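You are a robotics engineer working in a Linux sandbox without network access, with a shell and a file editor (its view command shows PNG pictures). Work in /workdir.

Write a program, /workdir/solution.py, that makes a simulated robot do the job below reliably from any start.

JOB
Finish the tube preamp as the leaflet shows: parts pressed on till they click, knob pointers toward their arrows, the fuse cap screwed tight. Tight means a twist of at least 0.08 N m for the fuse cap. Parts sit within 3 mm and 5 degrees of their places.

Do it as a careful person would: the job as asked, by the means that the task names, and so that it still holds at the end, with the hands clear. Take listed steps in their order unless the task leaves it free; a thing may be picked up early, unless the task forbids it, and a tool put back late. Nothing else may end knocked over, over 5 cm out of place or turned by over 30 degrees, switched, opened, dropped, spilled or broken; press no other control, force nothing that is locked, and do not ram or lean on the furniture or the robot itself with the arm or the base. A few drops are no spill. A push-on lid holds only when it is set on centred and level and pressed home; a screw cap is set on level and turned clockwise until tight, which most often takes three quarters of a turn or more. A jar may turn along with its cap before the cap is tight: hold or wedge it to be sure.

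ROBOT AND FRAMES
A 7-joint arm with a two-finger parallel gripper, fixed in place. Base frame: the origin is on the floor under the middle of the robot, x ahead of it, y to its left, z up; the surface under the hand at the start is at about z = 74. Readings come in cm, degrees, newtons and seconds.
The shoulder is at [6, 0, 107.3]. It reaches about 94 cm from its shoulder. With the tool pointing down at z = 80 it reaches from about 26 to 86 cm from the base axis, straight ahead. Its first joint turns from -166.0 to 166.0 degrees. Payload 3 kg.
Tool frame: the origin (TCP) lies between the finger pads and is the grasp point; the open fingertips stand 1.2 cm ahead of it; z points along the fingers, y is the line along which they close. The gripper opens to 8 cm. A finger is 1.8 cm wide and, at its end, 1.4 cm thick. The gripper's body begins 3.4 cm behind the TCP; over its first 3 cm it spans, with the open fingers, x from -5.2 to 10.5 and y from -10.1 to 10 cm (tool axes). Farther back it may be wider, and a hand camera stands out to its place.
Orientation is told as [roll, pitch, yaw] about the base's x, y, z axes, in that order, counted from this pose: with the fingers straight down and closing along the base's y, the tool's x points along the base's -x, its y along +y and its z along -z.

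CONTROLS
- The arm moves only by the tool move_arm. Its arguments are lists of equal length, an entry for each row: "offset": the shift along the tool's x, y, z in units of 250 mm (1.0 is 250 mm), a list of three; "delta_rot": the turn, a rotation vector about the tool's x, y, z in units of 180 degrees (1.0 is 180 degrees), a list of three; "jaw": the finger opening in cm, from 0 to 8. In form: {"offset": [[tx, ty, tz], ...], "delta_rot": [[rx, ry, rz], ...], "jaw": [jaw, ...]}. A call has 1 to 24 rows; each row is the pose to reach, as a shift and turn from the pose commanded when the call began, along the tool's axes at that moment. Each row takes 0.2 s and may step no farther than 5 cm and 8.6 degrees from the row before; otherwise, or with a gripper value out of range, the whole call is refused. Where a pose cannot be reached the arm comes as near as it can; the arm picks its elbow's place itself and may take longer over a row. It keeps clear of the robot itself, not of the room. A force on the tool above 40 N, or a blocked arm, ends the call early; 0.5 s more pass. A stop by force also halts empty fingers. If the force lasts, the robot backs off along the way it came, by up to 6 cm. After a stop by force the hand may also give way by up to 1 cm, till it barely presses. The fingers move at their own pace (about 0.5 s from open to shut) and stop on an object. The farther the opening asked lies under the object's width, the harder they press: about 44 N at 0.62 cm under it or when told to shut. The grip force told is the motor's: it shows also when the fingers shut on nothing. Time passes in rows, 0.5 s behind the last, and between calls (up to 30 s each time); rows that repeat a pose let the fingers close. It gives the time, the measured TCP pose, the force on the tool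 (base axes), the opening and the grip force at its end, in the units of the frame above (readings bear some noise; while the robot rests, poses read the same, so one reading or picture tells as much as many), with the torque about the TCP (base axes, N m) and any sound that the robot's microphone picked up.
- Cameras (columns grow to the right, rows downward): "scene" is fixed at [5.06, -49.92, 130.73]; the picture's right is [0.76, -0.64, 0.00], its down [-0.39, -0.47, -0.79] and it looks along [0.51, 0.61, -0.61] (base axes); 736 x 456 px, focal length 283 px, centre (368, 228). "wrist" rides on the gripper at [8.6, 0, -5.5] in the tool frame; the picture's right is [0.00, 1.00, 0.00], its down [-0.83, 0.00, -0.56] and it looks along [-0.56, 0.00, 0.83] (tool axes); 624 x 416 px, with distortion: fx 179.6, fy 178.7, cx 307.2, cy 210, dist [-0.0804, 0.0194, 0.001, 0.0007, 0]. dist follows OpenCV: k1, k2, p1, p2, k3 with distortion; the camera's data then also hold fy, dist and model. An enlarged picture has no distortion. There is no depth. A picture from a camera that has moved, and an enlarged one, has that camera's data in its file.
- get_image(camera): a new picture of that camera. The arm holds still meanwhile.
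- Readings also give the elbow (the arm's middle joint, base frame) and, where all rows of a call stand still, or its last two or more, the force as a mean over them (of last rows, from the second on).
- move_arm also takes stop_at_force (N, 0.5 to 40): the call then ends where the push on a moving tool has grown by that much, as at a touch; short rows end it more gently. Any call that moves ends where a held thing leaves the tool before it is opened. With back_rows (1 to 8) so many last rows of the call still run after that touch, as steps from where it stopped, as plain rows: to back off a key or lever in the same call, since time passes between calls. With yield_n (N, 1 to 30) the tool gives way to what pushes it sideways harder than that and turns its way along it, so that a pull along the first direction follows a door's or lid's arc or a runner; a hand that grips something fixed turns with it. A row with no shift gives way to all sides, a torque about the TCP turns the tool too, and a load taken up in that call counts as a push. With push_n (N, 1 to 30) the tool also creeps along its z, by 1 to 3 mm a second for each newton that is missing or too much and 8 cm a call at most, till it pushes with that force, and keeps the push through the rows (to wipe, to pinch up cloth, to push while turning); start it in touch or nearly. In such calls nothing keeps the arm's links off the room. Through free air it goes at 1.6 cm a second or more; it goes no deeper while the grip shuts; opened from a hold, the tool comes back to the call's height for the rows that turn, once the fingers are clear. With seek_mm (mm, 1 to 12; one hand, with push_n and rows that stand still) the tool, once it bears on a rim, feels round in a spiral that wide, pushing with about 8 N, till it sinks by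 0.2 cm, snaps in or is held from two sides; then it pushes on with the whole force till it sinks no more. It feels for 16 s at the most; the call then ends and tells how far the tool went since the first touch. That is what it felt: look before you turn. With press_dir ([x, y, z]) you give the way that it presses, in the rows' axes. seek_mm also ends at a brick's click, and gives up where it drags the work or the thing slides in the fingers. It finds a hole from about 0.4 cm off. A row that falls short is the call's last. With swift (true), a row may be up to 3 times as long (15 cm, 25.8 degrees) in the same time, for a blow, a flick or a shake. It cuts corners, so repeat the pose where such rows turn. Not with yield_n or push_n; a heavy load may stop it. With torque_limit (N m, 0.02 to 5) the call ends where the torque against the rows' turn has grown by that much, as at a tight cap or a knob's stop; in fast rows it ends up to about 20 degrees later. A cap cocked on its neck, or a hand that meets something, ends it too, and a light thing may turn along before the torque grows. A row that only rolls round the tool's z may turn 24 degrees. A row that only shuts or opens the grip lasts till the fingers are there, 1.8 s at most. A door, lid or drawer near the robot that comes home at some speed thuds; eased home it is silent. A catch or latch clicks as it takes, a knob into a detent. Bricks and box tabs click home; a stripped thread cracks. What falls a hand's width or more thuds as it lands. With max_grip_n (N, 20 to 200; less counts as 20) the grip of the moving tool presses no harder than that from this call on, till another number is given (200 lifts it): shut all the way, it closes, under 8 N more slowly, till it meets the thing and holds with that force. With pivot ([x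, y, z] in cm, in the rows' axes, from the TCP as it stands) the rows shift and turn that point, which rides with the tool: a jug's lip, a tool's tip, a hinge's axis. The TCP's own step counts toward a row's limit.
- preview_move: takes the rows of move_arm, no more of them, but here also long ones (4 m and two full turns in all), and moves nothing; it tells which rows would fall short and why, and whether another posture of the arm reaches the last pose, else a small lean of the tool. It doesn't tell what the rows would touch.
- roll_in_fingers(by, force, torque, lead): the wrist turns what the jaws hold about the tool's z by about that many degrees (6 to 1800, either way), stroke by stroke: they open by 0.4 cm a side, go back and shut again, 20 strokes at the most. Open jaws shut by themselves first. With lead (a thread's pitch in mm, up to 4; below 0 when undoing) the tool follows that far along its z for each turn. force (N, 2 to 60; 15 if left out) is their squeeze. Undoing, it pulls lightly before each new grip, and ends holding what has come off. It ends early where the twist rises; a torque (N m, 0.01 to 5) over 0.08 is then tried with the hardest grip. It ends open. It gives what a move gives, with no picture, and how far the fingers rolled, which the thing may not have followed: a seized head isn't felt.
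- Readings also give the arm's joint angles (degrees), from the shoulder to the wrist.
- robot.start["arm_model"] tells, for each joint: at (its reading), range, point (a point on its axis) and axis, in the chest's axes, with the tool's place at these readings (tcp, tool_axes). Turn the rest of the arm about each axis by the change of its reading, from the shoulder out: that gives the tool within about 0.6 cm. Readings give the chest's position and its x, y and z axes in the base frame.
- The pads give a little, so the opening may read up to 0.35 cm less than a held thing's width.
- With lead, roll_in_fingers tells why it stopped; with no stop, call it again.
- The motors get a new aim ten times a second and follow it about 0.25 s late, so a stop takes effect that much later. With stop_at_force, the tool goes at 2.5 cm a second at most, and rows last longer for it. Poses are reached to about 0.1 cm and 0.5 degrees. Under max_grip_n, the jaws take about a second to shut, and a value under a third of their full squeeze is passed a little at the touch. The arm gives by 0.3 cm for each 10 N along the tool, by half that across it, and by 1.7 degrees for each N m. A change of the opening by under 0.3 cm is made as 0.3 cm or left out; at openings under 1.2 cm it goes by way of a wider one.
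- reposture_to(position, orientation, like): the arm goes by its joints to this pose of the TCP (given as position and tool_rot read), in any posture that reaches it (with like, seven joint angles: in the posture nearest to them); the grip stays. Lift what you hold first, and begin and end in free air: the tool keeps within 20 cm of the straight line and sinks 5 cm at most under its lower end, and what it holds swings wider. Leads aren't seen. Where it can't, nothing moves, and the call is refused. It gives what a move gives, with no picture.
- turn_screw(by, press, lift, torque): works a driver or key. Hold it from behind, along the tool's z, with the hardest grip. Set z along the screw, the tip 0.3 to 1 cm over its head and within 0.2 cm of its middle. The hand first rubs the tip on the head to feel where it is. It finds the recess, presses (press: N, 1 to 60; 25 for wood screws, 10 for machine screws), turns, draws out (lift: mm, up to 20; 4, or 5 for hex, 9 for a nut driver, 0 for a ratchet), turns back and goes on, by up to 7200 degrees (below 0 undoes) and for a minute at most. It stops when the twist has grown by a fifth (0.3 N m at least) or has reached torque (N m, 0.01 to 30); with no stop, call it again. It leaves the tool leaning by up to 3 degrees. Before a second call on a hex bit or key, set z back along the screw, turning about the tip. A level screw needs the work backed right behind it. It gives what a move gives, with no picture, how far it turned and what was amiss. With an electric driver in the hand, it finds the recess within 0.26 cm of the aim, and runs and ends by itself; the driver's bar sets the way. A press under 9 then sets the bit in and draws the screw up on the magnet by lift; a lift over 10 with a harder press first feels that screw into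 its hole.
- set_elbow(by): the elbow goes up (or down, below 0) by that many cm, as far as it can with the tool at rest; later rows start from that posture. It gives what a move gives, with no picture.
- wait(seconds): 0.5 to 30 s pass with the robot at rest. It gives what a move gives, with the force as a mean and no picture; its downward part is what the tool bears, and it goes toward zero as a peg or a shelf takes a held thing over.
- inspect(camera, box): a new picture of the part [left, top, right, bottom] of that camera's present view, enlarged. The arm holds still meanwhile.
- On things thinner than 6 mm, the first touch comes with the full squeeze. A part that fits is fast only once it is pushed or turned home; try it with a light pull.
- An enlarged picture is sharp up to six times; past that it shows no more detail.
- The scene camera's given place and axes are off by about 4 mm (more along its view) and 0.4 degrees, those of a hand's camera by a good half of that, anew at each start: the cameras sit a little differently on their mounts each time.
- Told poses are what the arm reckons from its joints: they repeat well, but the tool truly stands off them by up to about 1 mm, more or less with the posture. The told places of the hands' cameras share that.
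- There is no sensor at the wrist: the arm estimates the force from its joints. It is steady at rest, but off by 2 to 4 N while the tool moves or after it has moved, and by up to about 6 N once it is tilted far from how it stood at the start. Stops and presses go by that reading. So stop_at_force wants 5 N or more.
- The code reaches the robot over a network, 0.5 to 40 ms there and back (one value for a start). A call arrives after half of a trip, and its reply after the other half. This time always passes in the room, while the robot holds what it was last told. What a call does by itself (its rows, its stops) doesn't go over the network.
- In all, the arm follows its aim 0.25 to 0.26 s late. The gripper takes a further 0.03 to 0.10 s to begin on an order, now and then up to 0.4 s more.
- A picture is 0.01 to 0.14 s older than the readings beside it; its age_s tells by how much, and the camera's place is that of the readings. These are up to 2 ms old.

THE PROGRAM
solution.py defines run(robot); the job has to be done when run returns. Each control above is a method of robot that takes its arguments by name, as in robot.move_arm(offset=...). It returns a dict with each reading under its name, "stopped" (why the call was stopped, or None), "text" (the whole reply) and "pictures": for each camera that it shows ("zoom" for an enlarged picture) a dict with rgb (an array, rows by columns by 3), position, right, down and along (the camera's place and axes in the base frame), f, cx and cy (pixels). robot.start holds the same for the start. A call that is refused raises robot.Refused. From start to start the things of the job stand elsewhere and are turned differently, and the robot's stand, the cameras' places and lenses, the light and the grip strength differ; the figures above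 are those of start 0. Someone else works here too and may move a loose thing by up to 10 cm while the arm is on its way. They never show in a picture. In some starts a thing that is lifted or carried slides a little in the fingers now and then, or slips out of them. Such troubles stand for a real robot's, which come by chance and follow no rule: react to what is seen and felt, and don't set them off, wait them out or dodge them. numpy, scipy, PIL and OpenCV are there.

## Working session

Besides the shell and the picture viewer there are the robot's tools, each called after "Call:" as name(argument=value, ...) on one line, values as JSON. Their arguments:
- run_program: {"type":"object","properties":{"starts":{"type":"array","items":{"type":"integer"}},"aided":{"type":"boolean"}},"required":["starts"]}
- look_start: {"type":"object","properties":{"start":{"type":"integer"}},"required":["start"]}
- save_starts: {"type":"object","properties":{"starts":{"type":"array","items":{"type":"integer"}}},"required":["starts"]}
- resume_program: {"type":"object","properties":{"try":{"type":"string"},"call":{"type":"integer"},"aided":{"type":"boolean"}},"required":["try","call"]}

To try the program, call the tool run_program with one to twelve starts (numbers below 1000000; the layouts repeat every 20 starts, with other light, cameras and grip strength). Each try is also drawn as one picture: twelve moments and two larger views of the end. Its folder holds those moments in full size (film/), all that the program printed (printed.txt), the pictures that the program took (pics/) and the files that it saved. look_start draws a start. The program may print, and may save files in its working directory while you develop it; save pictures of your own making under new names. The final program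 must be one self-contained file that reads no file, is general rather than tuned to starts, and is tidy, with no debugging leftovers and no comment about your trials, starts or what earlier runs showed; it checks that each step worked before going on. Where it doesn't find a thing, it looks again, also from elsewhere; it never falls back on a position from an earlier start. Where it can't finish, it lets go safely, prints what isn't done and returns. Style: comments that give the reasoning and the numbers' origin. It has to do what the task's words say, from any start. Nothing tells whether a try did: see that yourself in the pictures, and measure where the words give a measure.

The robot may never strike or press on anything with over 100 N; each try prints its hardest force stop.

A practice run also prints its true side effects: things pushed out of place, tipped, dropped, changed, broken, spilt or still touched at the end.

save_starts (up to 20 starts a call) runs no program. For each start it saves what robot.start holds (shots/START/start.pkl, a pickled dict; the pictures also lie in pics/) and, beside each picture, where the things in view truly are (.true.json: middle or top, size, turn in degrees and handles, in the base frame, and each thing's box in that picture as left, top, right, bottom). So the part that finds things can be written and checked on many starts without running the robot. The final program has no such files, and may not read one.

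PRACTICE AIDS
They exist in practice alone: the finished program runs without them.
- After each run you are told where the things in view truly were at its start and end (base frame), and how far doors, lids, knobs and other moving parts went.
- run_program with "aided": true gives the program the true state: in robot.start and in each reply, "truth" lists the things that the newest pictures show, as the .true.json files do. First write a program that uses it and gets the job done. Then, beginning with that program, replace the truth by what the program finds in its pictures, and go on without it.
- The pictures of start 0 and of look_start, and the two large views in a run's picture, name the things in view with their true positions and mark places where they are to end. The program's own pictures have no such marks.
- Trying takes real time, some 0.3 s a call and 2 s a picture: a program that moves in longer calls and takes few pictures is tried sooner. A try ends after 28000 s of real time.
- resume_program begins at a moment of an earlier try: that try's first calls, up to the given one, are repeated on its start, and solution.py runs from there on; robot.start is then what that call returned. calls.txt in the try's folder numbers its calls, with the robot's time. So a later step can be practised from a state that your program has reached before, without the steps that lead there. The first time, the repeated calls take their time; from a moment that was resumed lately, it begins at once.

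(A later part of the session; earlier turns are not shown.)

```bash
cd /workdir; cat src/40_finding.py src/50_arm.py
```

```text
# ---------------------------------------------------------------------------------------------
# Finding things of which the place is not known yet
# ---------------------------------------------------------------------------------------------

def features(tone):
    """Lightness and two hues. The hues count threefold: the light changes them least."""
    red, green, blue = np.moveaxis(np.asarray(tone, np.float32), -1, 0)
    return np.stack([(red + green + blue) / 3, 3 * (red - green), 3 * (green - blue)], -1)


def match_fixture(fixture, views, centre, span, step, yaws):
    """Correlates a fixture's painting with a plan view, within `span` of the centre pose.

    Returns the best pose and its normalised correlation; what no view shows adds nothing to it.
    """
    extent = np.hypot(*np.abs([patch[:2] for patch in fixture.patches]).max((0, 2)))
    inner, border = int(span / step), int(extent / step) + 1
    ticks = step * np.arange(-inner - border, inner + border + 1)
    tone, shown = plan_view(views, carry(centre, grid(ticks, ticks, [fixture.level])))
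    shown = shown.reshape(len(ticks), len(ticks), 1).astype(np.float32)
    plan = features(tone).reshape(len(ticks), len(ticks), 3) * shown
    cells = grid(ticks[inner:-inner], ticks[inner:-inner], [0]).reshape(2 * border + 1, -1, 3)

    def total(image, kernel):
        return cv2.matchTemplate(np.float32(image), np.float32(kernel), cv2.TM_CCORR)

    best = centre, -1.0
    for yaw in yaws:
        x, y, _ = np.moveaxis(cells @ spin(Z, yaw), -1, 0)
        painting = np.zeros(cells.shape)
        for (x0, x1), (y0, y1), colour in fixture.patches:
            painting[(x0 < x) & (x < x1) & (y0 < y) & (y < y1)] = colour
        mask = painting[..., :1] > 0
        painting = features(painting)
        painting = (painting - painting[mask[..., 0]].mean(0)) * mask
        count = np.maximum(total(shown, mask), 1)
        product, scatter = total(plan, painting), total((plan ** 2).sum(2), mask)
        for channel in range(3):
            level = total(plan[..., channel], mask)
            product -= level * total(shown, painting[..., channel]) / count
            scatter -= level ** 2 / count
        energy = (painting ** 2).sum()
        # The floor under the scatter keeps a blank place from matching by its grain.
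        score = product / np.sqrt(energy * np.maximum(scatter, 0.2 * energy))
        cell = np.unravel_index(score.argmax(), score.shape)
        if score[cell] > best[1]:
            place = step * (np.array([*cell, inner]) - inner)
            best = centre @ pose(spin(Z, yaw), place), float(score[cell])
    return best


class Spotter:
    """Scores many guesses of a part's place and axis at once, against several views."""

    def __init__(self, kind, views, solids, blur):
        self.kind, self.views, self.solids = kind, views, solids
        tone, low, high = kind.paint or (None, 0, kind.height)
        body = grid([0], 0.55 * kind.radius_at(high) * np.arange(-1, 2), np.linspace(low, high, 4))
        # For every 10 degrees between the axis and the line of sight: 32 points of the outline
        # and 12 of the body, flattened to complex numbers (along the axis as it appears, across).
        places, tangents = [], []
        for turn in spin(Y, np.arange(0.01, 181, 10)):
            rows = kind.outline(kind.middle + 30 * turn @ Z)
            share = np.cumsum(rows[:, 7])
            rows = rows[np.searchsorted(share, (np.arange(32) + 0.5) / 32 * share[-1])]
            flat = -turn @ X + 1j * Y
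            places.append((np.vstack([rows[:, :3], body]) - kind.middle) @ flat)
            tangents.append(rows[:, 3:6] @ flat)
        self.places, self.tangents = np.complex64(places), np.complex64(tangents)
        self.edges, self.tints = [], []
        for view in views:
            pixels = max(blur * view.focal * abs(view.axes[2, 2] / (view.eye[2] - TABLE)), 0.7)
            # An edge is told by its doubled angle, so that its two senses count alike.
            dx, dy = (cv2.Sobel(view.tone, cv2.CV_32F, *way) / 4 for way in ((1, 0), (0, 1)))
            doubled = -((dx + 1j * dy) ** 2).mean(2)
            doubled *= 1.5 * pixels / (np.abs(doubled) + FAINT ** 2)
            edges = cv2.GaussianBlur(np.float32(np.dstack([doubled.real, doubled.imag])), (0, 0), pixels)
            # Many edges close together count no more than a single clear one.
            self.edges.append(edges / np.maximum(length(edges), 1)[..., None])
            tint = view.tint(tone) if tone else np.ones_like(view.tone[..., :1])
            self.tints.append(cv2.GaussianBlur(tint, (0, 0), pixels)[..., None])

    def shown(self, view, middles):
        shown = view.contains(view.project(middles))
        fronts = middles[shown] + self.kind.radius * unit(view.eye - middles[shown])
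        shown[shown] = view.shows(fronts, self.solids)
        return shown

    def tinted(self, middles):
        """How much of the part's tone the views show at these points."""
        shown = [self.shown(view, middles) for view in self.views]
        tints = [view.sample(view.project(middles), tint)[:, 0]
                 for view, tint in zip(self.views, self.tints)]
        return np.multiply(shown, tints).sum(0) / (np.sum(shown, 0) + 0.5)

    def score(self, middles, axes):
        total, count = np.zeros(len(middles)), np.zeros(len(middles))
        for view, edges, tint in zip(self.views, self.edges, self.tints):
            shown = self.shown(view, middles)
            middle, axis, sight = middles[shown], axes[shown], unit(view.eye - middles[shown])
            across = unit(np.cross(axis, sight))
            centre, along, side = (np.complex64(view.project(middle + way) @ (1, 1j))[:, None]
                                   for way in (0, np.cross(sight, across), across))
            along, side = along - centre, side - centre
            entry = np.rint(np.degrees(np.arccos(np.clip((axis * sight).sum(1), -1, 1))) / 10)
            place, tangent = self.places[entry.astype(int)], self.tangents[entry.astype(int)]
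            pixels = centre + place.real * along + place.imag * side
            pixels = np.stack([pixels.real, pixels.imag], -1)
            doubled = (tangent.real * along + tangent.imag * side) ** 2
            found = view.sample(pixels[:, :32], edges)
            agreement = found[..., 0] * doubled.real + found[..., 1] * doubled.imag
            agreement = (agreement / (np.abs(doubled) + 1e-6)).mean(1)
            tinted = view.sample(pixels[:, 32:], tint).mean((1, 2))
            total[shown] += np.sqrt(np.maximum(agreement, 0) * (0.1 + tinted))
            count[shown] += 1
        return (total / (count + 0.2)) ** 2  # by the roots, so that the views have to agree


def resting_poses(kind, places, solids):
    """Middles and axes of a part that stands, lies or leans at each of the places (x, y)."""
    def rise(tilt):
        return ((kind.middle - kind.skin) @ spin(Y, tilt)[2]).max()

    rests = [(Z, rise(0)), (Z, rise(0) - kind.pins[0]), (-Z, rise(180))]  # the second: in a rack
    for yaw in range(0, 360, 20):
        rests += [(spin(Z, yaw) @ spin(Y, tilt) @ Z, rise(tilt)) for tilt in (68, 90, 112)]
        rests.append((spin(Z, yaw) @ X, rise(90) + 0.6))  # across a rim
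    floor = floor_under(places, solids)
    middles = np.vstack([np.c_[places, floor + height] for _, height in rests])
    return middles, np.repeat([axis for axis, _ in rests], len(places), 0)


def floor_under(places, solids):
    """The height of the highest wide, level top at each place (x, y)."""
    floor = np.full(len(places), TABLE)
    for solid in solids:
        top = solid.frame[2, 3] + solid.half[2]
        if solid.frame[2, 2] > 0.999 and solid.half[:2].min() > 1.4 and not solid.is_round:
            under = solid.distance(np.c_[places, np.full(len(places), top)]) < 0.01
            floor[under] = np.maximum(floor[under], top)
    return floor


LOOSE = np.array([0.5, 0.5, 0.5, 10, 10, 10])  # the spread of a part that has been spotted
WIDE_REACHES, FINE_REACHES = (0.5, 0.35, 0.25, 0.15, 0.1, 0.07), (0.2, 0.12, 0.08, 0.05, 0.04)


def tint_of(kind, frame, views, solids):
    """How well (0 to 1) the views show a part's own tone on it; a middling value if it has none."""
    if kind.paint is None:
        return 0.7
    tone, low, high = kind.paint
    body = carry(frame, np.vstack([ring(0, 0, height, 0.5 * kind.radius_at(high), count=6)[:, :3]
                                   for height in np.linspace(low, high, 5)]))
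    tints = [view.sample(view.project(body), view.tint(tone))
             [view.shows(body + kind.radius * unit(view.eye - body), solids)] for view in views]
    return float(np.vstack(tints).sum() / max(sum(map(len, tints)), 1))


def fit_part(kind, frame, views, solids, reaches=FINE_REACHES, spread=LOOSE):
    """Fits a part's outline; returns its pose and how sure (0 to 1) it is to be that part."""
    middle = point_of(frame, kind.middle)
    views = [view for view in views if view.contains(view.project(middle))]
    solids = [solid for solid in solids if solid.distance(middle) < 10]  # the views are steep
    if not views:
        return frame, 0.0
    frame, share = fit(kind, frame, views, spread, reaches, solids)
    return frame, share * min(0.5 + tint_of(kind, frame, views, solids), 1)


def read_pointer(frame, views):
    """An upright knob's pose, turned so that its y axis runs along its pointer.

    The pointer is where the top is palest. Its direction is then taken from its two long
    edges alone, since an error of 0.03 in the knob's place would count as 3 degrees.
    """
    turned = frame @ pose(spin(Z, np.arange(0, 360, 4)))
    stripes = carry(turned, grid([0], (0.5, 0.65, 0.8), [POINTER.level]))
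    tones = plan_view(views, stripes.reshape(-1, 3))[0]
    frame = turned[(tones.min(1) / (tones.max(1) + 0.1)).reshape(-1, 3).sum(1).argmax()]
    turns = []
    for view in views:
        stripe, share = fit(POINTER, frame, [view], (0.2, 0.01, 0.01, 0.01, 0.01, 20),
                            (0.1, 0.06, 0.04, 0.03, 0.02), about=frame @ pose(place=(0, 0.5, 2)))
        turns.append((turn_between(frame, stripe)[2], share + 1e-6))
    angles, shares = np.transpose(turns)
    return frame @ pose(spin(Z, np.average(angles, weights=shares ** 4)))


def fit_standing(kind, frame, views, solids):
    """Fits a part that stands at a known height."""
    spread = np.array([0.4, 0.4, 0.01, 0.01, 0.01, 0.01])
    frame, sure = fit_part(kind, frame, views, solids, (0.3, *FINE_REACHES), spread)
    return read_pointer(frame, views) if kind.pointer else frame, sure


def fits_in(kind, frame, solids):
    """Whether a part could be at a pose: its axis may not run into any solid. The lowest 1.5 of
    an upright one don't count, since it may stand in a hole."""
    heights = np.linspace(1.5 if frame[2, 2] > 0.98 else 0.8, kind.height - 0.5, 8)
    return clearance(solids, carry(frame, heights[:, None] * Z), 1) > 0.2 * kind.radius


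def spot_parts(kind, views, centre, span, solids, count, apart):
    """Poses of parts of a kind within `span` of a point, and how sure each is; the best first.

    Resting poses on a grid are scored against blurred edges, and `count` of the best, at least
    `apart` from each other or turned differently, are then fitted.
    """
    step = min(0.5, kind.radius, span / 7)
    places = grid(*[np.arange(at - span, at + span, step) for at in centre[:2]])
    places = places[length(places - centre[:2]) < span]
    spotter = Spotter(kind, views, solids, 0.4 * step)
    floor = floor_under(places, solids)
    lying, standing = (np.c_[places, floor + up] for up in (kind.radius + 0.3, kind.height / 2))
    free = clearance(solids, lying[:, None], 1) > 0.3 * kind.radius
    places = places[free & (np.maximum(spotter.tinted(lying), spotter.tinted(standing)) > 0.1)]
    if len(places) == 0:
        return []
    middles, axes = resting_poses(kind, places, solids)
    chunks = np.array_split(np.arange(len(middles)), len(middles) // 20000 + 1)
    scores = np.concatenate([spotter.score(middles[chunk], axes[chunk]) for chunk in chunks])
    found, rest = [], np.argsort(-scores)
    while len(rest) and len(found) < count:
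        middle, axis = middles[rest[0]], axes[rest[0]]
        frame = pose(swing(Z, axis), middle - axis * kind.height / 2)
        found.append(fit_part(kind, frame, views, solids, (0.25, 0.15, 0.1, 0.07)))
        rest = rest[(length(middles[rest] - middle) > apart) | (length(axes[rest] - axis) > apart / 2)]
    return sorted(found, key=lambda spotted: -spotted[1])


def pin_down(kind, views, centre, span, solids):
    """Poses that a part near a point may have in close views, and how sure each is.

    A spotted pose may be end for end, or shifted along the axis from one ring to the next,
    so those are tried too.
    """
    fits = []
    for frame, _ in spot_parts(kind, views, centre, span, solids, 30, 0.6)[:3]:
        for flip, shift in grid((0, 180), (-0.5, 0, 0.5)):
            change = pose(spin(X, flip), kind.middle + shift * Z) @ pose(place=-kind.middle)
            fits.append(fit_part(kind, frame @ change, views, solids))
    return [(frame, sure) for frame, sure in fits if fits_in(kind, frame, solids)]


def at_rest(kind, frame, solids):
    """A fitted pose, tidied by what is known of a part that rests on something.

    One that is nearly upright is upright. One that lies gets a level y axis, so that grips
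    counted from it close level. None is sunk into the floor, which is where fits err most.
    """
    middle, axis = point_of(frame, kind.middle), frame[:3, 2]
    if axis[2] > 0.99:
        rotation = swing(axis, Z) @ frame[:3, :3]
    else:
        level = unit(np.cross(Z + 1e-6 * X, axis))
        rotation = np.c_[np.cross(level, axis), level, axis]
    frame = pose(rotation, middle - rotation @ kind.middle)
    skin = carry(frame, kind.skin)
    sunk = (floor_under(skin[:, :2], solids) - skin[:, 2]).max()
    return shifted(frame, Z * sunk) if 0 < sunk < 0.3 else frame
# ---------------------------------------------------------------------------------------------
# The robot
# ---------------------------------------------------------------------------------------------

class Trouble(Exception):
    """A step went wrong in a way that another attempt may mend."""


OPEN = 8.0
FORCE_STEP = 10  # a touch; the force reading wanders by up to 4 N either way while moving

# The hand in the tool frame: its body, a box on one side, the camera and its bracket on the
# other, then the wrist with its handle.
HAND = [box((-2.3, 2.3), (-10.2, 10.2), (-6, -3.4)), box((-3.2, 3.2), (-10.2, 10.2), (-11, -6)),
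        box((-5.2, -2.3), (-1.7, 1.7), (-8.2, -4.3)), box((7.3, 10.7), (-1.6, 1.6), (-8.3, -5)),
        box((2.5, 8), (-1.6, 1.6), (-9.6, -7.2)),
        post(0, 0, 5, (-30, -11)), box((-3, 3), (-9, 0), (-16, -11))]
HAND_SKIN = [solid.skin(spacing) for solid, spacing in zip(HAND, (1, 1.6, 1, 1, 1.6, 2.5, 2))]
FOREARM_RADIUS = 8


# One finger, from its pad outward; it thickens toward the hand.
FINGER = [box((-0.9, 0.9), (0, thick), z)
          for thick, z in ((1.45, (-0.6, 1.2)), (2.05, (-1.5, -0.6)), (2.6, (-3.4, -1.5)))]
FINGER_SKIN = [solid.skin(spacing) for solid, spacing in zip(FINGER, (0.45, 0.7, 0.9))]


def fingers(opening):
    return [solid.at(pose(spin(Z, side)) @ pose(place=Y * opening / 2))
            for solid in FINGER for side in (0, 180)]


def room_for(skins, tools, solids, enough):
    """The clearance of point clouds that ride on the tool, at each of its poses."""
    return np.min([clearance(solids, carry(tools, skin), enough) for skin in skins], 0)


class Kinematics:
    """The arm's model, to tell ahead which poses it reaches and by which way."""

    def __init__(self, start):
        model = start["arm_model"]
        chest = pose(np.transpose(start["chest axes"]), start["chest position"])
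        self.zero = np.array(model["at"], float)
        self.low, self.high = np.array(model["range"], float).T + [[4], [-4]]
        # Straighter than 36, the elbow no longer adds to the reach. Bent, it keeps a reserve,
        # since near the shoulder it has to bend further as the hand rises.
        self.low[3], self.high[3] = 36, self.high[3] - 4
        self.points = carry(chest, np.array(model["point"]))
        self.axes = unit(np.array(model["axis"]) @ chest[:3, :3].T)
        tool_axes = Rotation.from_matrix(np.transpose(model["tool_axes"])).as_matrix()
        self.tool = chest @ pose(tool_axes, model["tcp"])
        self.shoulder = self.points[0]

    def forward(self, joints):
        """For rows of joint angles: the tool's poses, and each joint's place and axis."""
        chain, points, axes = pose(), [], []
        for point, axis, angle in zip(self.points, self.axes, (joints - self.zero).T):
            rotation = spin(axis, angle)
            chain = chain @ pose(rotation, point - rotation @ point)
            points.append(point_of(chain, point))
            axes.append(chain[:, :3, :3] @ axis)
        return chain @ self.tool, np.stack(points, 1), np.stack(axes, 1)

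    def bearing(self, places):
        return np.degrees(np.arctan2(*(places - self.shoulder).T[1::-1]))

    def solve(self, tools, joints=None):
        """Joint angles for tool poses, by damped least squares; and which are reached."""
        if joints is None:  # the elbow up, the arm toward the goal, the hand turned to suit
            joints = np.tile([0.0, 20, 0, 110, 0, 50, 0], (len(tools), 1))
            yaw = np.degrees(np.arctan2(-tools[:, 1, 0] - tools[:, 0, 1],
                                        tools[:, 1, 1] - tools[:, 0, 0]))
            middle = (self.low[6] + self.high[6]) / 2
            joints[:, 0] = self.bearing(tools[:, :3, 3])
            joints[:, 6] = middle + wrap(joints[:, 0] - yaw - middle)
        joints = np.clip(np.broadcast_to(joints, (len(tools), 7)), self.low, self.high)
        lever = 20  # cm of shift that count as much as a radian
        for _ in range(40):
            now, points, axes = self.forward(joints)
            turn = Rotation.from_matrix(tools[:, :3, :3] @ now[:, :3, :3].transpose(0, 2, 1))
            error = np.c_[tools[:, :3, 3] - now[:, :3, 3], lever * turn.as_rotvec()]
            if length(error).max() < 0.01:
                break
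            effect = np.dstack([np.cross(axes, now[:, None, :3, 3] - points), lever * axes])
            for _ in range(2):  # the second time without the joints that ran into a limit
                damped = effect.transpose(0, 2, 1) @ effect + np.eye(6)
                step = np.degrees(effect @ np.linalg.solve(damped, error[..., None]))[..., 0]
                effect[np.where(step < 0, joints <= self.low, joints >= self.high)] = 0
            step /= np.maximum(1, np.abs(step).max(1, keepdims=True) / 15)
            joints = np.clip(joints + step, self.low, self.high)
        return joints, length(error) < 0.05

    def ease(self, joints):
        """How far the joint nearest to a limit is from it."""
        return np.minimum(joints - self.low, self.high - joints).min(-1)

    def forearm_room(self, joints, solids):
        points = self.forward(joints)[1]
        bones = points[:, 4:5] + np.linspace(0, 1, 5)[:, None] * (points[:, 3:4] - points[:, 4:5])
        return clearance(solids, bones, 2 * FOREARM_RADIUS) - FOREARM_RADIUS


def straight_line(start, end, step, turn_step=6):
    """Poses from one pose (left out) to another, no farther apart than the steps."""
    way, turn = end[:3, 3] - start[:3, 3], turn_between(start, end)
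    count = int(max(length(way) / step, length(turn) / turn_step)) + 1
    share = np.arange(1, count + 1) / count
    return pose(start[:3, :3] @ spin(turn, share), start[:3, 3] + share[:, None] * way)


class Arm:
    """The robot's controls in terms of poses, and its latest readings."""

    def __init__(self, robot):
        self.robot = robot
        self.model = Kinematics(robot.start)
        self.sounds = []
        self.note(robot.start)
        self.jaw = OPEN
        self.mount, self.light = np.zeros(6), np.ones(3)
        self.optics = robot.start["pictures"]["wrist"]
        axes = np.transpose([self.optics[name] for name in ("right", "down", "along")])
        self.lens = np.linalg.inv(self.tool) @ pose(axes, self.optics["position"])

    def note(self, reply):
        rotation = Rotation.from_euler("xyz", reply["tool_rot"], degrees=True).as_matrix()
        self.tool = pose(rotation @ DOWN, reply["position"])
        self.joints = np.array(reply["joint angles"], float)
        self.width, self.stopped = reply["gripper_width"], reply["stopped"]
        self.force = np.array(reply.get("mean force", reply["force"]))
        self.sounds.append(str(reply.get("heard", "")))

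    def heard(self, sound, since):
        return any(sound in sounds for sounds in self.sounds[since:])

    def rows(self, tools):
        """Tool poses as the rows of a call.

        They are told from the measured pose, while the arm counts them from the commanded one,
        so each call also takes out the error that the one before has left.
        """
        offsets = (tools[:, :3, 3] - self.tool[:3, 3]) @ self.tool[:3, :3]
        return dict(offset=(offsets / 25).tolist(), jaw=[float(self.jaw)] * len(tools),
                    delta_rot=(turn_between(self.tool, tools) / 180).tolist())

    def follow(self, tools, **options):
        """Runs through tool poses; returns False where a call was stopped or fell short."""
        # 20 rows of 7 degrees stay under the half turn that a rotation vector can tell.
        for rows in np.array_split(tools, -(-len(tools) // 20)):
            lead_in = straight_line(self.tool, rows[0], 4.5, 8)
            if len(lead_in) > 3:
                return False
            self.note(self.robot.move_arm(**self.rows(np.vstack([lead_in, rows[1:]])), **options))
            if self.stopped:
                return False
        return True

    def move(self, goal, step=1.5, **options):
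        return self.follow(straight_line(self.tool, goal, step), **options)

    def stay(self, rows, **options):
        self.follow(np.tile(self.tool, (rows, 1, 1)), **options)

    def set_jaw(self, opening, **options):
        self.jaw = min(opening, OPEN)
        self.stay(3, **options)

    def misses(self, goal, distance, angle):
        return (length(goal[:3, 3] - self.tool[:3, 3]) > distance
                or length(turn_between(self.tool, goal)) > angle)

    def settle(self, goal):
        """Moves to a pose and trims away what the joints' friction leaves, about 0.1 cm."""
        for _ in range(4):
            if not self.move(goal) or not self.misses(goal, 0.06, 0.4):
                return

    def feel_to(self, goal):
        """Moves slowly, ready to stop at a touch; returns whether it got there."""
        for _ in range(2):  # a stop that the noise has caused does not come twice in a row
            if self.move(goal, 0.5, stop_at_force=FORCE_STEP):
                break
        return not self.misses(goal, 0.3, 2)

    def reposture(self, goal, joints):
        angles = Rotation.from_matrix(goal[:3, :3] @ DOWN).as_euler("xyz", degrees=True)
        try:
            self.note(self.robot.reposture_to(position=goal[:3, 3].tolist(),
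                                              orientation=angles.tolist(), like=joints.tolist()))
        except self.robot.Refused as reason:
            raise Trouble("the arm cannot change its posture") from reason

    def look(self, point, radius):
        """An enlarged wrist picture of what lies within `radius` of a point."""
        self.stay(1)  # a picture may be 0.14 s old, so the arm has to be at rest
        optics = self.optics
        height, width = optics["rgb"].shape[:2]
        seen = point_of(np.linalg.inv(self.tool @ self.lens), point)
        depth = max(seen[2], 1)
        spread = (seen[:2] ** 2).sum() / depth ** 2
        bent = seen[:2] / depth * (1 + optics["dist"][0] * spread + optics["dist"][1] * spread ** 2)
        # Enlarging more than six times shows no more.
        half = np.clip(optics["f"] * radius / depth, height / 12, height / 2)
        half = half * np.array([width / height, 1])
        middle = np.clip(optics["f"] * bent + (optics["cx"], optics["cy"]),
                         half, (width, height) - half)
        corners = np.rint(np.r_[middle - half, middle + half]).astype(int)
        reply = self.robot.inspect(camera="wrist", box=corners.tolist())
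        hand = [solid.at(self.tool) for solid in fingers(self.width) + HAND[:1]]
        return View(reply["pictures"]["zoom"], self.mount, hand, self.light)
```

```bash
cd /workdir; cat src/60_planning.py
```

```text
# ---------------------------------------------------------------------------------------------
# Planning
# ---------------------------------------------------------------------------------------------

@dataclass(eq=False)
class Part:
    kind: Kind
    frame: np.ndarray  # where it was last seen
    lost: bool = False  # it has to be looked for before it is taken
    confirmed: bool = False  # a close look has just shown that it has not moved
    socket: tuple = None  # where it is installed

    @property
    def middle(self):
        return point_of(self.frame, self.kind.middle)

    @property
    def upright(self):
        return self.frame[2, 2] > 0.98


class World:
    """Where the fixtures and the parts are, and what the hand holds."""

    def __init__(self):
        self.fixtures, self.parts = {}, []
        self.held = self.grip = self.in_hand = None  # a part, and its pose in the tool frame
        self.blanks = []  # where a part seemed to be, but the fingers closed on nothing

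    def place(self, fixture, frame):
        """Notes a fixture's pose; what is installed on the chassis goes with it."""
        for part in self.parts:
            if fixture is CHASSIS and part.socket:
                part.frame = frame @ np.linalg.inv(self.fixtures[CHASSIS]) @ part.frame
        self.fixtures[fixture] = frame

    def solids(self, *without):
        things = list(self.fixtures.items())
        things += [(part.kind, part.frame) for part in self.parts
                   if not part.lost and part not in (*without, self.held)]
        return [solid.at(frame) for shape, frame in things for solid in shape.solids]

    def on_deck(self):
        """What may hide the chassis's marks: its power transformer, and the parts on it."""
        return [CHASSIS.solids[1].at(self.fixtures[CHASSIS]),
                *[solid.at(part.frame) for part in self.parts if part.socket
                  for solid in part.kind.solids]]

    def loose(self, kind=None):
        return [part for part in self.parts if part.socket is None and kind in (None, part.kind)]

    def installed(self, kind, socket):
        return next((part for part in self.parts
                     if part.kind is kind and part.socket == socket), None)

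    def seat(self, socket, height):
        """The pose of a part whose foot is that high over the deck, at a socket."""
        return self.fixtures[CHASSIS] @ pose(place=(*socket, DECK + height))


TRAVEL_ROOM = 2.5  # kept from everything while the arm moves fast
HOVER = 7.0  # the hand comes down on a part, or with one, from this far above
# The room wanted at a grip, since fits are good to about 0.1 and poses to half a degree: for
# the fingers, for the hand's body, and between the open fingers and the part itself.
FINGER_ROOM, HAND_ROOM, JAW_ROOM = 0.1, 0.3, 0.25
AMPLE = 0.35  # more room than this beyond what is wanted is of no more use


@dataclass
class Grip:
    taking: np.ndarray  # the tool's pose as it closes
    pose: np.ndarray  # the tool in the part's frame, once the fingers have set the part straight
    width: float  # of the part between the fingers
    opening: float
    room: float  # beyond what is wanted
    merit: float

    @property
    def lean(self):
        """The angle between the fingers and the part's axis; 0 is from its top."""
        return tilt_of(self.pose)


@dataclass
class Move:
    """How to take a part, and the pose that it is to be brought to, at a socket or not."""
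    part: Part
    grip: Grip
    goal: np.ndarray
    socket: tuple
    room: float  # at the goal


def way_out(tools):
    """As nearly up as the tool can go without its fingers moving toward the part."""
    closing = tools[..., :3, 1]
    return unit(Z - closing[..., 2:] * closing)


def tilt_of(tools):
    return np.degrees(np.arccos(np.clip(-tools[..., 2, 2], -1, 1)))


def finger_room(tools, openings, solids):
    sides = pose(spin(Z, [0, 180]))[:, None] @ pose(place=np.reshape(openings, (-1, 1)) * Y / 2)
    return room_for(FINGER_SKIN, tools @ sides, solids, 1).min(0)


def grip_poses(roll, turn, lean, skew, hold, short, aside):
    """Tool poses in a part's frame.

    The tool is turned about the part's axis, leans from it, and is rolled about its own z: by 0
    or 180 to close across the part, by 90 or 270 to close on its ends, and by `skew` more. Its
    grasp point stays `short` of the axis and `aside` from it, at the height `hold`.
    """
    rotation = spin(Z, turn) @ spin(Y, -lean) @ DOWN @ spin(Z, roll + skew)
    return pose(rotation, hold[:, None] * Z) @ pose(place=aside[:, None] * X - short[:, None] * Z)


class Planner:
    def __init__(self, arm, world):
        self.arm, self.model, self.world = arm, arm.model, world
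        self.dice = np.random.default_rng(0)

    def riders(self):
        """Point clouds of all that moves with the tool."""
        skins = HAND_SKIN + [np.vstack([solid.skin(1) for solid in fingers(self.arm.width)])]
        if self.world.held:
            skins.append(carry(self.world.in_hand, self.world.held.kind.skin))
        return skins

    def route(self, goal, joints):
        """Up, across and down to a pose, as low as is clear; or None.

        The way across is straight in the joints, so that the wrist turns the way it can.
        """
        model, solids, riders = self.model, self.world.solids(), self.riders()
        step = 2 if self.world.held else 4  # a part that slips out is not to be flung far
        for rise in (0, 3, 6, 10, 15, 21):
            ends = np.array([self.arm.tool, goal])
            ends[:, 2, 3] = ends[:, 2, 3].max() + rise
            postures, reached = model.solve(ends, np.array([self.arm.joints, joints]))
            ends[~reached] = model.forward(postures)[0][~reached]  # as near as the arm gets
            for count in range(2, 200):
                angles = np.linspace(*postures, count)
                across = model.forward(angles)[0]
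                across[:, 2, 3] = np.maximum(across[:, 2, 3], ends[:, 2, 3].min())
                if (length(np.diff(across[:, :3, 3], axis=0)).max() < step
                        and length(turn_between(across[:-1], across[1:])).max() < 7):
                    break
            across[-1] = ends[1]
            if (room_for(riders, across, solids, TRAVEL_ROOM).min() >= TRAVEL_ROOM
                    and model.forearm_room(angles, solids).min() > 0):
                return ends[0], across[1:], postures[1]
        return None

    def viewpoints(self, points, distance, count, without=None, avoid=()):
        """Tool poses, with their joints, that show the points from `count` different sides."""
        target, solids = points.mean(0), self.world.solids()
        # The camera sees from 12 degrees before the tool's z to the fingers, at 55 behind it.
        margin = np.degrees(np.arctan(length(points - target).max() / distance))
        sights = np.linspace(min(margin - 8, 22), max(50 - margin, 22), 3)
        tilt, yaw, sight, away = grid((0, 15, 30), np.arange(0, 360, 30), sights,
                                      distance * np.array([1, 1.3])).T
        rotations = spin(Z, self.model.bearing(target)) @ spin(Y, -tilt) @ spin(Z, yaw) @ DOWN
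        ways = (rotations @ spin(Y, -sight))[:, :, 2]
        eyes = target - away[:, None] * ways
        tools = pose(rotations, eyes - rotations @ self.arm.lens[:3, 3])
        joints, good = self.model.solve(tools)
        good &= room_for(self.riders(), tools, solids, 2) >= 2
        good &= (self.model.ease(joints) > 2) & (ways[:, 2] < -0.6)
        hidden = np.zeros((len(eyes), len(points)), bool)
        for solid in self.world.solids(without):
            hidden |= solid.hides(np.tile(points, (len(eyes), 1)),
                                  np.repeat(eyes, len(points), 0)).reshape(hidden.shape)
        merit = (-3 * hidden.mean(1) - 2 * ways[:, 2] - away / distance - tilt / 200
                 - np.abs(joints - self.arm.joints).max(1) / 900)
        chosen, taken = [], [unit(target - eye) for eye in avoid]
        while len(chosen) < count and good.any():
            # Two lines of sight tell the depth well from about 40 degrees apart.
            apart = np.min([np.full(len(ways), 0.7)] + [length(ways - way) for way in taken], 0)
            best = np.argmax(np.where(good, merit + 2 * apart, -np.inf))
            chosen.append((tools[best], joints[best]))
            taken.append(ways[best])
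            good[best] = False
        return sorted(chosen, key=lambda view: abs(view[1][6] - self.arm.joints[6]))

    def judge(self, tools, widths, openings, solids):
        """For tool poses at which a grip closes or opens: the room to spare, and a merit."""
        rooms = [np.full(len(tools), AMPLE), (76 - tilt_of(tools)) / 10]  # beyond, the wrist dips
        for raised in (tools, shifted(tools, 3 * way_out(tools))):
            rooms += [finger_room(raised, gap, solids) - FINGER_ROOM for gap in (widths, openings)]
            rooms.append((room_for(HAND_SKIN, raised, solids, 1.5) - HAND_ROOM) / 2)
        room, merit = np.min(rooms, 0), -tilt_of(tools) / 100
        # The joints take long to work out, so that is left out for the hopeless poses.
        hopeful = room > min(room.max(), 0) - 0.6
        joints, _ = self.model.solve(tools[hopeful])
        reached = self.model.forward(joints)[0]
        miss = (length(reached[:, :3, 3] - tools[hopeful, :3, 3])
                + length(turn_between(reached, tools[hopeful])) / 3)
        ease = np.minimum(self.model.ease(joints), 30)
        room[hopeful] = np.min([room[hopeful], np.where(miss > 0.05, -0.3 - miss / 3, ease / 15),
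                                self.model.forearm_room(joints, solids) / 3], 0)
        merit[hopeful] += ease / 40
        room[~hopeful] -= 1
        return room, merit + 6 * room

    def grips(self, part, roll, values, solids):
        """Grips for rows of (turn, lean, skew, hold, short, aside, gap); the best first."""
        kind, by_ends = part.kind, roll % 180 != 0
        turn, lean, skew, hold, short, aside, gap = values.T
        tools = part.frame @ grip_poses(roll, turn, lean, skew, hold, short, aside)
        straight = np.full_like(lean, 90) if by_ends else lean
        # But for the pointer of a standing knob, a part is alike all round its axis.
        poses = grip_poses(roll, turn * (kind.pointer and part.upright), straight, 0 * skew,
                           hold, short, aside)
        widths = np.full_like(gap, kind.height if by_ends else kind.width)
        openings = np.minimum(np.maximum(widths, 2 * kind.radius) + gap, OPEN)
        room, merit = self.judge(tools, widths, openings, solids)
        body = [solid.at(part.frame) for solid in kind.solids]
        own = np.minimum(finger_room(tools, openings, body) - JAW_ROOM,
                         room_for(HAND_SKIN[:3], tools, body, 1) - HAND_ROOM)
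        # Shallow and crooked grips are the less sure, and a grip on the ends than one across.
        merit += (6 * np.minimum(own - room, 0) + np.minimum(own, 0.5) - 1.2 * short ** 2
                  - (skew / 25) ** 2 - ((lean - straight) / 12) ** 2 - np.abs(aside)
                  - (0.5 if by_ends else 0.4 * np.abs(hold - kind.holds[0])))
        return [(Grip(tools[k], poses[k], widths[k], openings[k], min(room[k], own[k]), merit[k]),
                 values[k]) for k in np.argsort(-merit)]

    def top_grips(self, part, leans, solids):
        turns = np.arange(0, 360, 7.5 if part.kind.pointer else 15)
        values = grid(turns, leans, [0], part.kind.holds, [0], [0], (0.7, 1.4, 2.4))
        return [grip for grip, _ in self.grips(part, 0, values, solids)]

    def climb(self, part, roll, low, high, solids):
        """The best grip between bounds, by drawing values ever closer round the best so far."""
        low, high = np.array(low, float), np.array(high, float)
        best = self.grips(part, roll, self.dice.uniform(low, high, (400, 7)), solids)[:10]
        for spread in (0.2, 0.14, 0.1, 0.07, 0.04):
            values = np.repeat([values for _, values in best], 10, 0)
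            values = np.clip(self.dice.normal(values, spread * (high - low)), low, high)
            best = sorted(best + self.grips(part, roll, values, solids),
                          key=lambda found: -found[0].merit)[:10]
        return best[0][0]

    def side_grips(self, part, solids, to_stand):
        """Grips on a part that is not upright: to stand it up with, or else just to shift it.

        Its frame's x axis points down, so a turn of 0 comes from above. To stand it up, the
        hand leans over its top with the camera on that side: with less lean than 61 the camera
        meets the bench now, and with more than 66 the hand does afterward.
        """
        kind, slope = part.kind, np.degrees(np.arccos(part.frame[2, 2]))
        turn, short = 40 if slope < 150 else 180, kind.short
        if to_stand:
            return [self.climb(part, 180, (-turn, 61, 0, min(kind.holds), 0.2, 0, 0.6),
                               (turn, 66, 0, max(kind.holds), short, 0, 2), solids)]
        lean = np.clip([slope - 40, slope + 40], 35, 150)
        grips = [self.climb(part, roll, (-turn, lean[0], -30, 0.25 * kind.height, 0.2, 0, 0.6),
                            (turn, lean[1], 30, 0.8 * kind.height, short, 0, 2), solids)
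                 for roll in (0, 180)]
        if kind.height < OPEN - 1:
            grips += [self.climb(part, roll, (-turn, 75, -15, kind.height / 2, 0.2, -0.55, 0.6),
                                 (turn, 105, 15, kind.height / 2, short, 0.55, 2), solids)
                      for roll in (90, 270)]
        return sorted(grips, key=lambda grip: -grip.merit)

    def rests(self, part, upright):
        """Poses of a part that stands, or lies, on the bench with room around it."""
        places = grid(*[np.arange(*bounds, 2) for bounds in WORK_AREA], [0])
        places = carry(self.world.fixtures[BENCH], places)
        room = clearance(self.world.solids(part)[1:], places[:, None] + Z, 10)  # not the bench top
        # The hand gets at a place from all sides between 34 and 70 from the shoulder.
        off_reach = np.abs(length((places - self.model.shoulder)[:, :2]) - 52)
        cost = (off_reach / 8 + np.maximum(off_reach - 18, 0) + length(places - part.middle) / 25
                - room)
        chosen = []
        for index in np.argsort(cost):
            if room[index] > 4.5 and all(length(places[index] - other) > 5 for other in chosen):
                chosen.append(places[index])
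        rotation = spin(Y, 0 if upright else 90 + part.kind.taper)
        turned = spin(Z, np.arange(0, 360, 20)) @ rotation
        offsets = turned @ part.kind.middle * (1, 1, 0) + Z * (part.kind.skin @ rotation[2]).min()
        return pose(turned, np.reshape(chosen[:8], (-1, 1, 3)) - offsets).reshape(-1, 4, 4)

    def seats(self, part, socket):
        """Poses of a part at home in a socket; a knob's pointer has to face the back."""
        turns = spin(Z, [0] if part.kind.pointer else np.arange(0, 360, 10))
        return self.world.seat(socket, part.kind.home) @ pose(turns)

    def best_move(self, part, grips, slack, socket=None, upright=True):
        """The best pair of one of the grips and a goal for it, or None."""
        kind, solids = part.kind, self.world.solids(part)
        grips = [grip for grip in grips if grip.room >= -slack]
        goals = self.seats(part, socket) if socket else self.rests(part, upright)
        if not grips or len(goals) == 0:
            return None
        sequel = 0
        if not upright:  # it is laid down so as to be stood up next, even if it rolls a little
            stand = grip_poses(180, *np.array([[0, 65, 0, kind.holds[0], kind.short - 0.2, 0]]).T)
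            sequel = np.min([self.judge(shifted(goals @ stand, aside * goals[:, :3, 1]),
                                        kind.width, kind.width + 2, solids)[1]
                             for aside in (-1.5, 1.5)], 0)
        # Grips that differ only in how they come at the part are alike at the goal.
        distinct = {}
        for grip in grips:
            distinct.setdefault(((np.round(grip.pose, 3) + 0.0).tobytes(), grip.opening), grip)
        grips = list(distinct.values())[:max(8, 1500 // len(goals))]
        widths, openings = np.repeat([(grip.width, grip.opening) for grip in grips], len(goals), 0).T
        room, merit = self.judge(np.vstack([goals @ grip.pose for grip in grips]), widths, openings, solids)
        merit = merit.reshape(len(grips), -1) + 2 * sequel + [[grip.merit] for grip in grips]
        best = np.where(room >= -slack, merit.ravel(), -np.inf).argmax()
        if room[best] < -slack:
            return None
        return Move(part, grips[best // len(goals)], goals[best % len(goals)], socket, room[best])

    def goal_of_held(self, socket):
        """Where to bring the held part as it now lies in the fingers: a socket, or the bench."""
        world = self.world
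        grip = replace(world.grip, pose=np.linalg.inv(world.in_hand), room=AMPLE)
        for slack in (0.1, 0.4):
            for upright in (True,) if socket else (True, False):
                if move := self.best_move(world.held, [grip], slack, socket, upright):
                    return move.goal
        raise Trouble(f"there is no room for the hand with the {world.held.kind.name}")

    def own_move(self, part, socket, slack, solids):
        """The move of a part that gets it farthest toward its socket, or just out of the way.

        Pressing is surest along the fingers, so a part that can only be had with them leaning
        is first set down nearer. A fuse needs no pressing and would hardly stand.
        """
        if part.upright:
            any_lean = (0, -10, 10, -20, 20, -30, 30)
            choices = [((0,), socket, 0), ((-8, 8), socket, 0), ((-15, 15), socket, 0),
                       ((-22, -15, -8, 0, 8, 15, 22), socket, 0.1)] if socket else []
            choices.append((any_lean, socket if part.kind is FUSE else None, slack))
            for leans, goal, leeway in choices:
                if move := self.best_move(part, self.top_grips(part, leans, solids), leeway, goal):
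                    return move
            return None
        grips = self.side_grips(part, solids, True)
        move = self.best_move(part, grips, -0.1, socket if part.kind is FUSE else None)
        return move or self.best_move(part, self.side_grips(part, solids, False), slack, None, False)

    def next_move(self, part, socket):
        """The part's own move; or that of a loose neighbour, if the grip is much better then."""
        solids, others = self.world.solids(part), [p for p in self.world.loose() if p is not part]
        move = self.own_move(part, socket, 0.3, solids)
        if move and move.grip.room > 0.12:
            return move
        freer = self.own_move(part, socket, 0.3, self.world.solids(part, *others))
        if freer and (move is None or freer.grip.room > move.grip.room + 0.1):
            grip = freer.grip
            rooms = [self.judge(grip.taking[None], grip.width, grip.opening, self.world.solids(
                part, *[p for p in others if p is not other]))[0][0] for other in others]
            for index in np.argsort(rooms):
                other = others[index]
                if rooms[index] < grip.room - 0.05 and not other.lost:
                    if aside := self.own_move(other, None, 0, self.world.solids(other)):
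                        return aside
        return move
```

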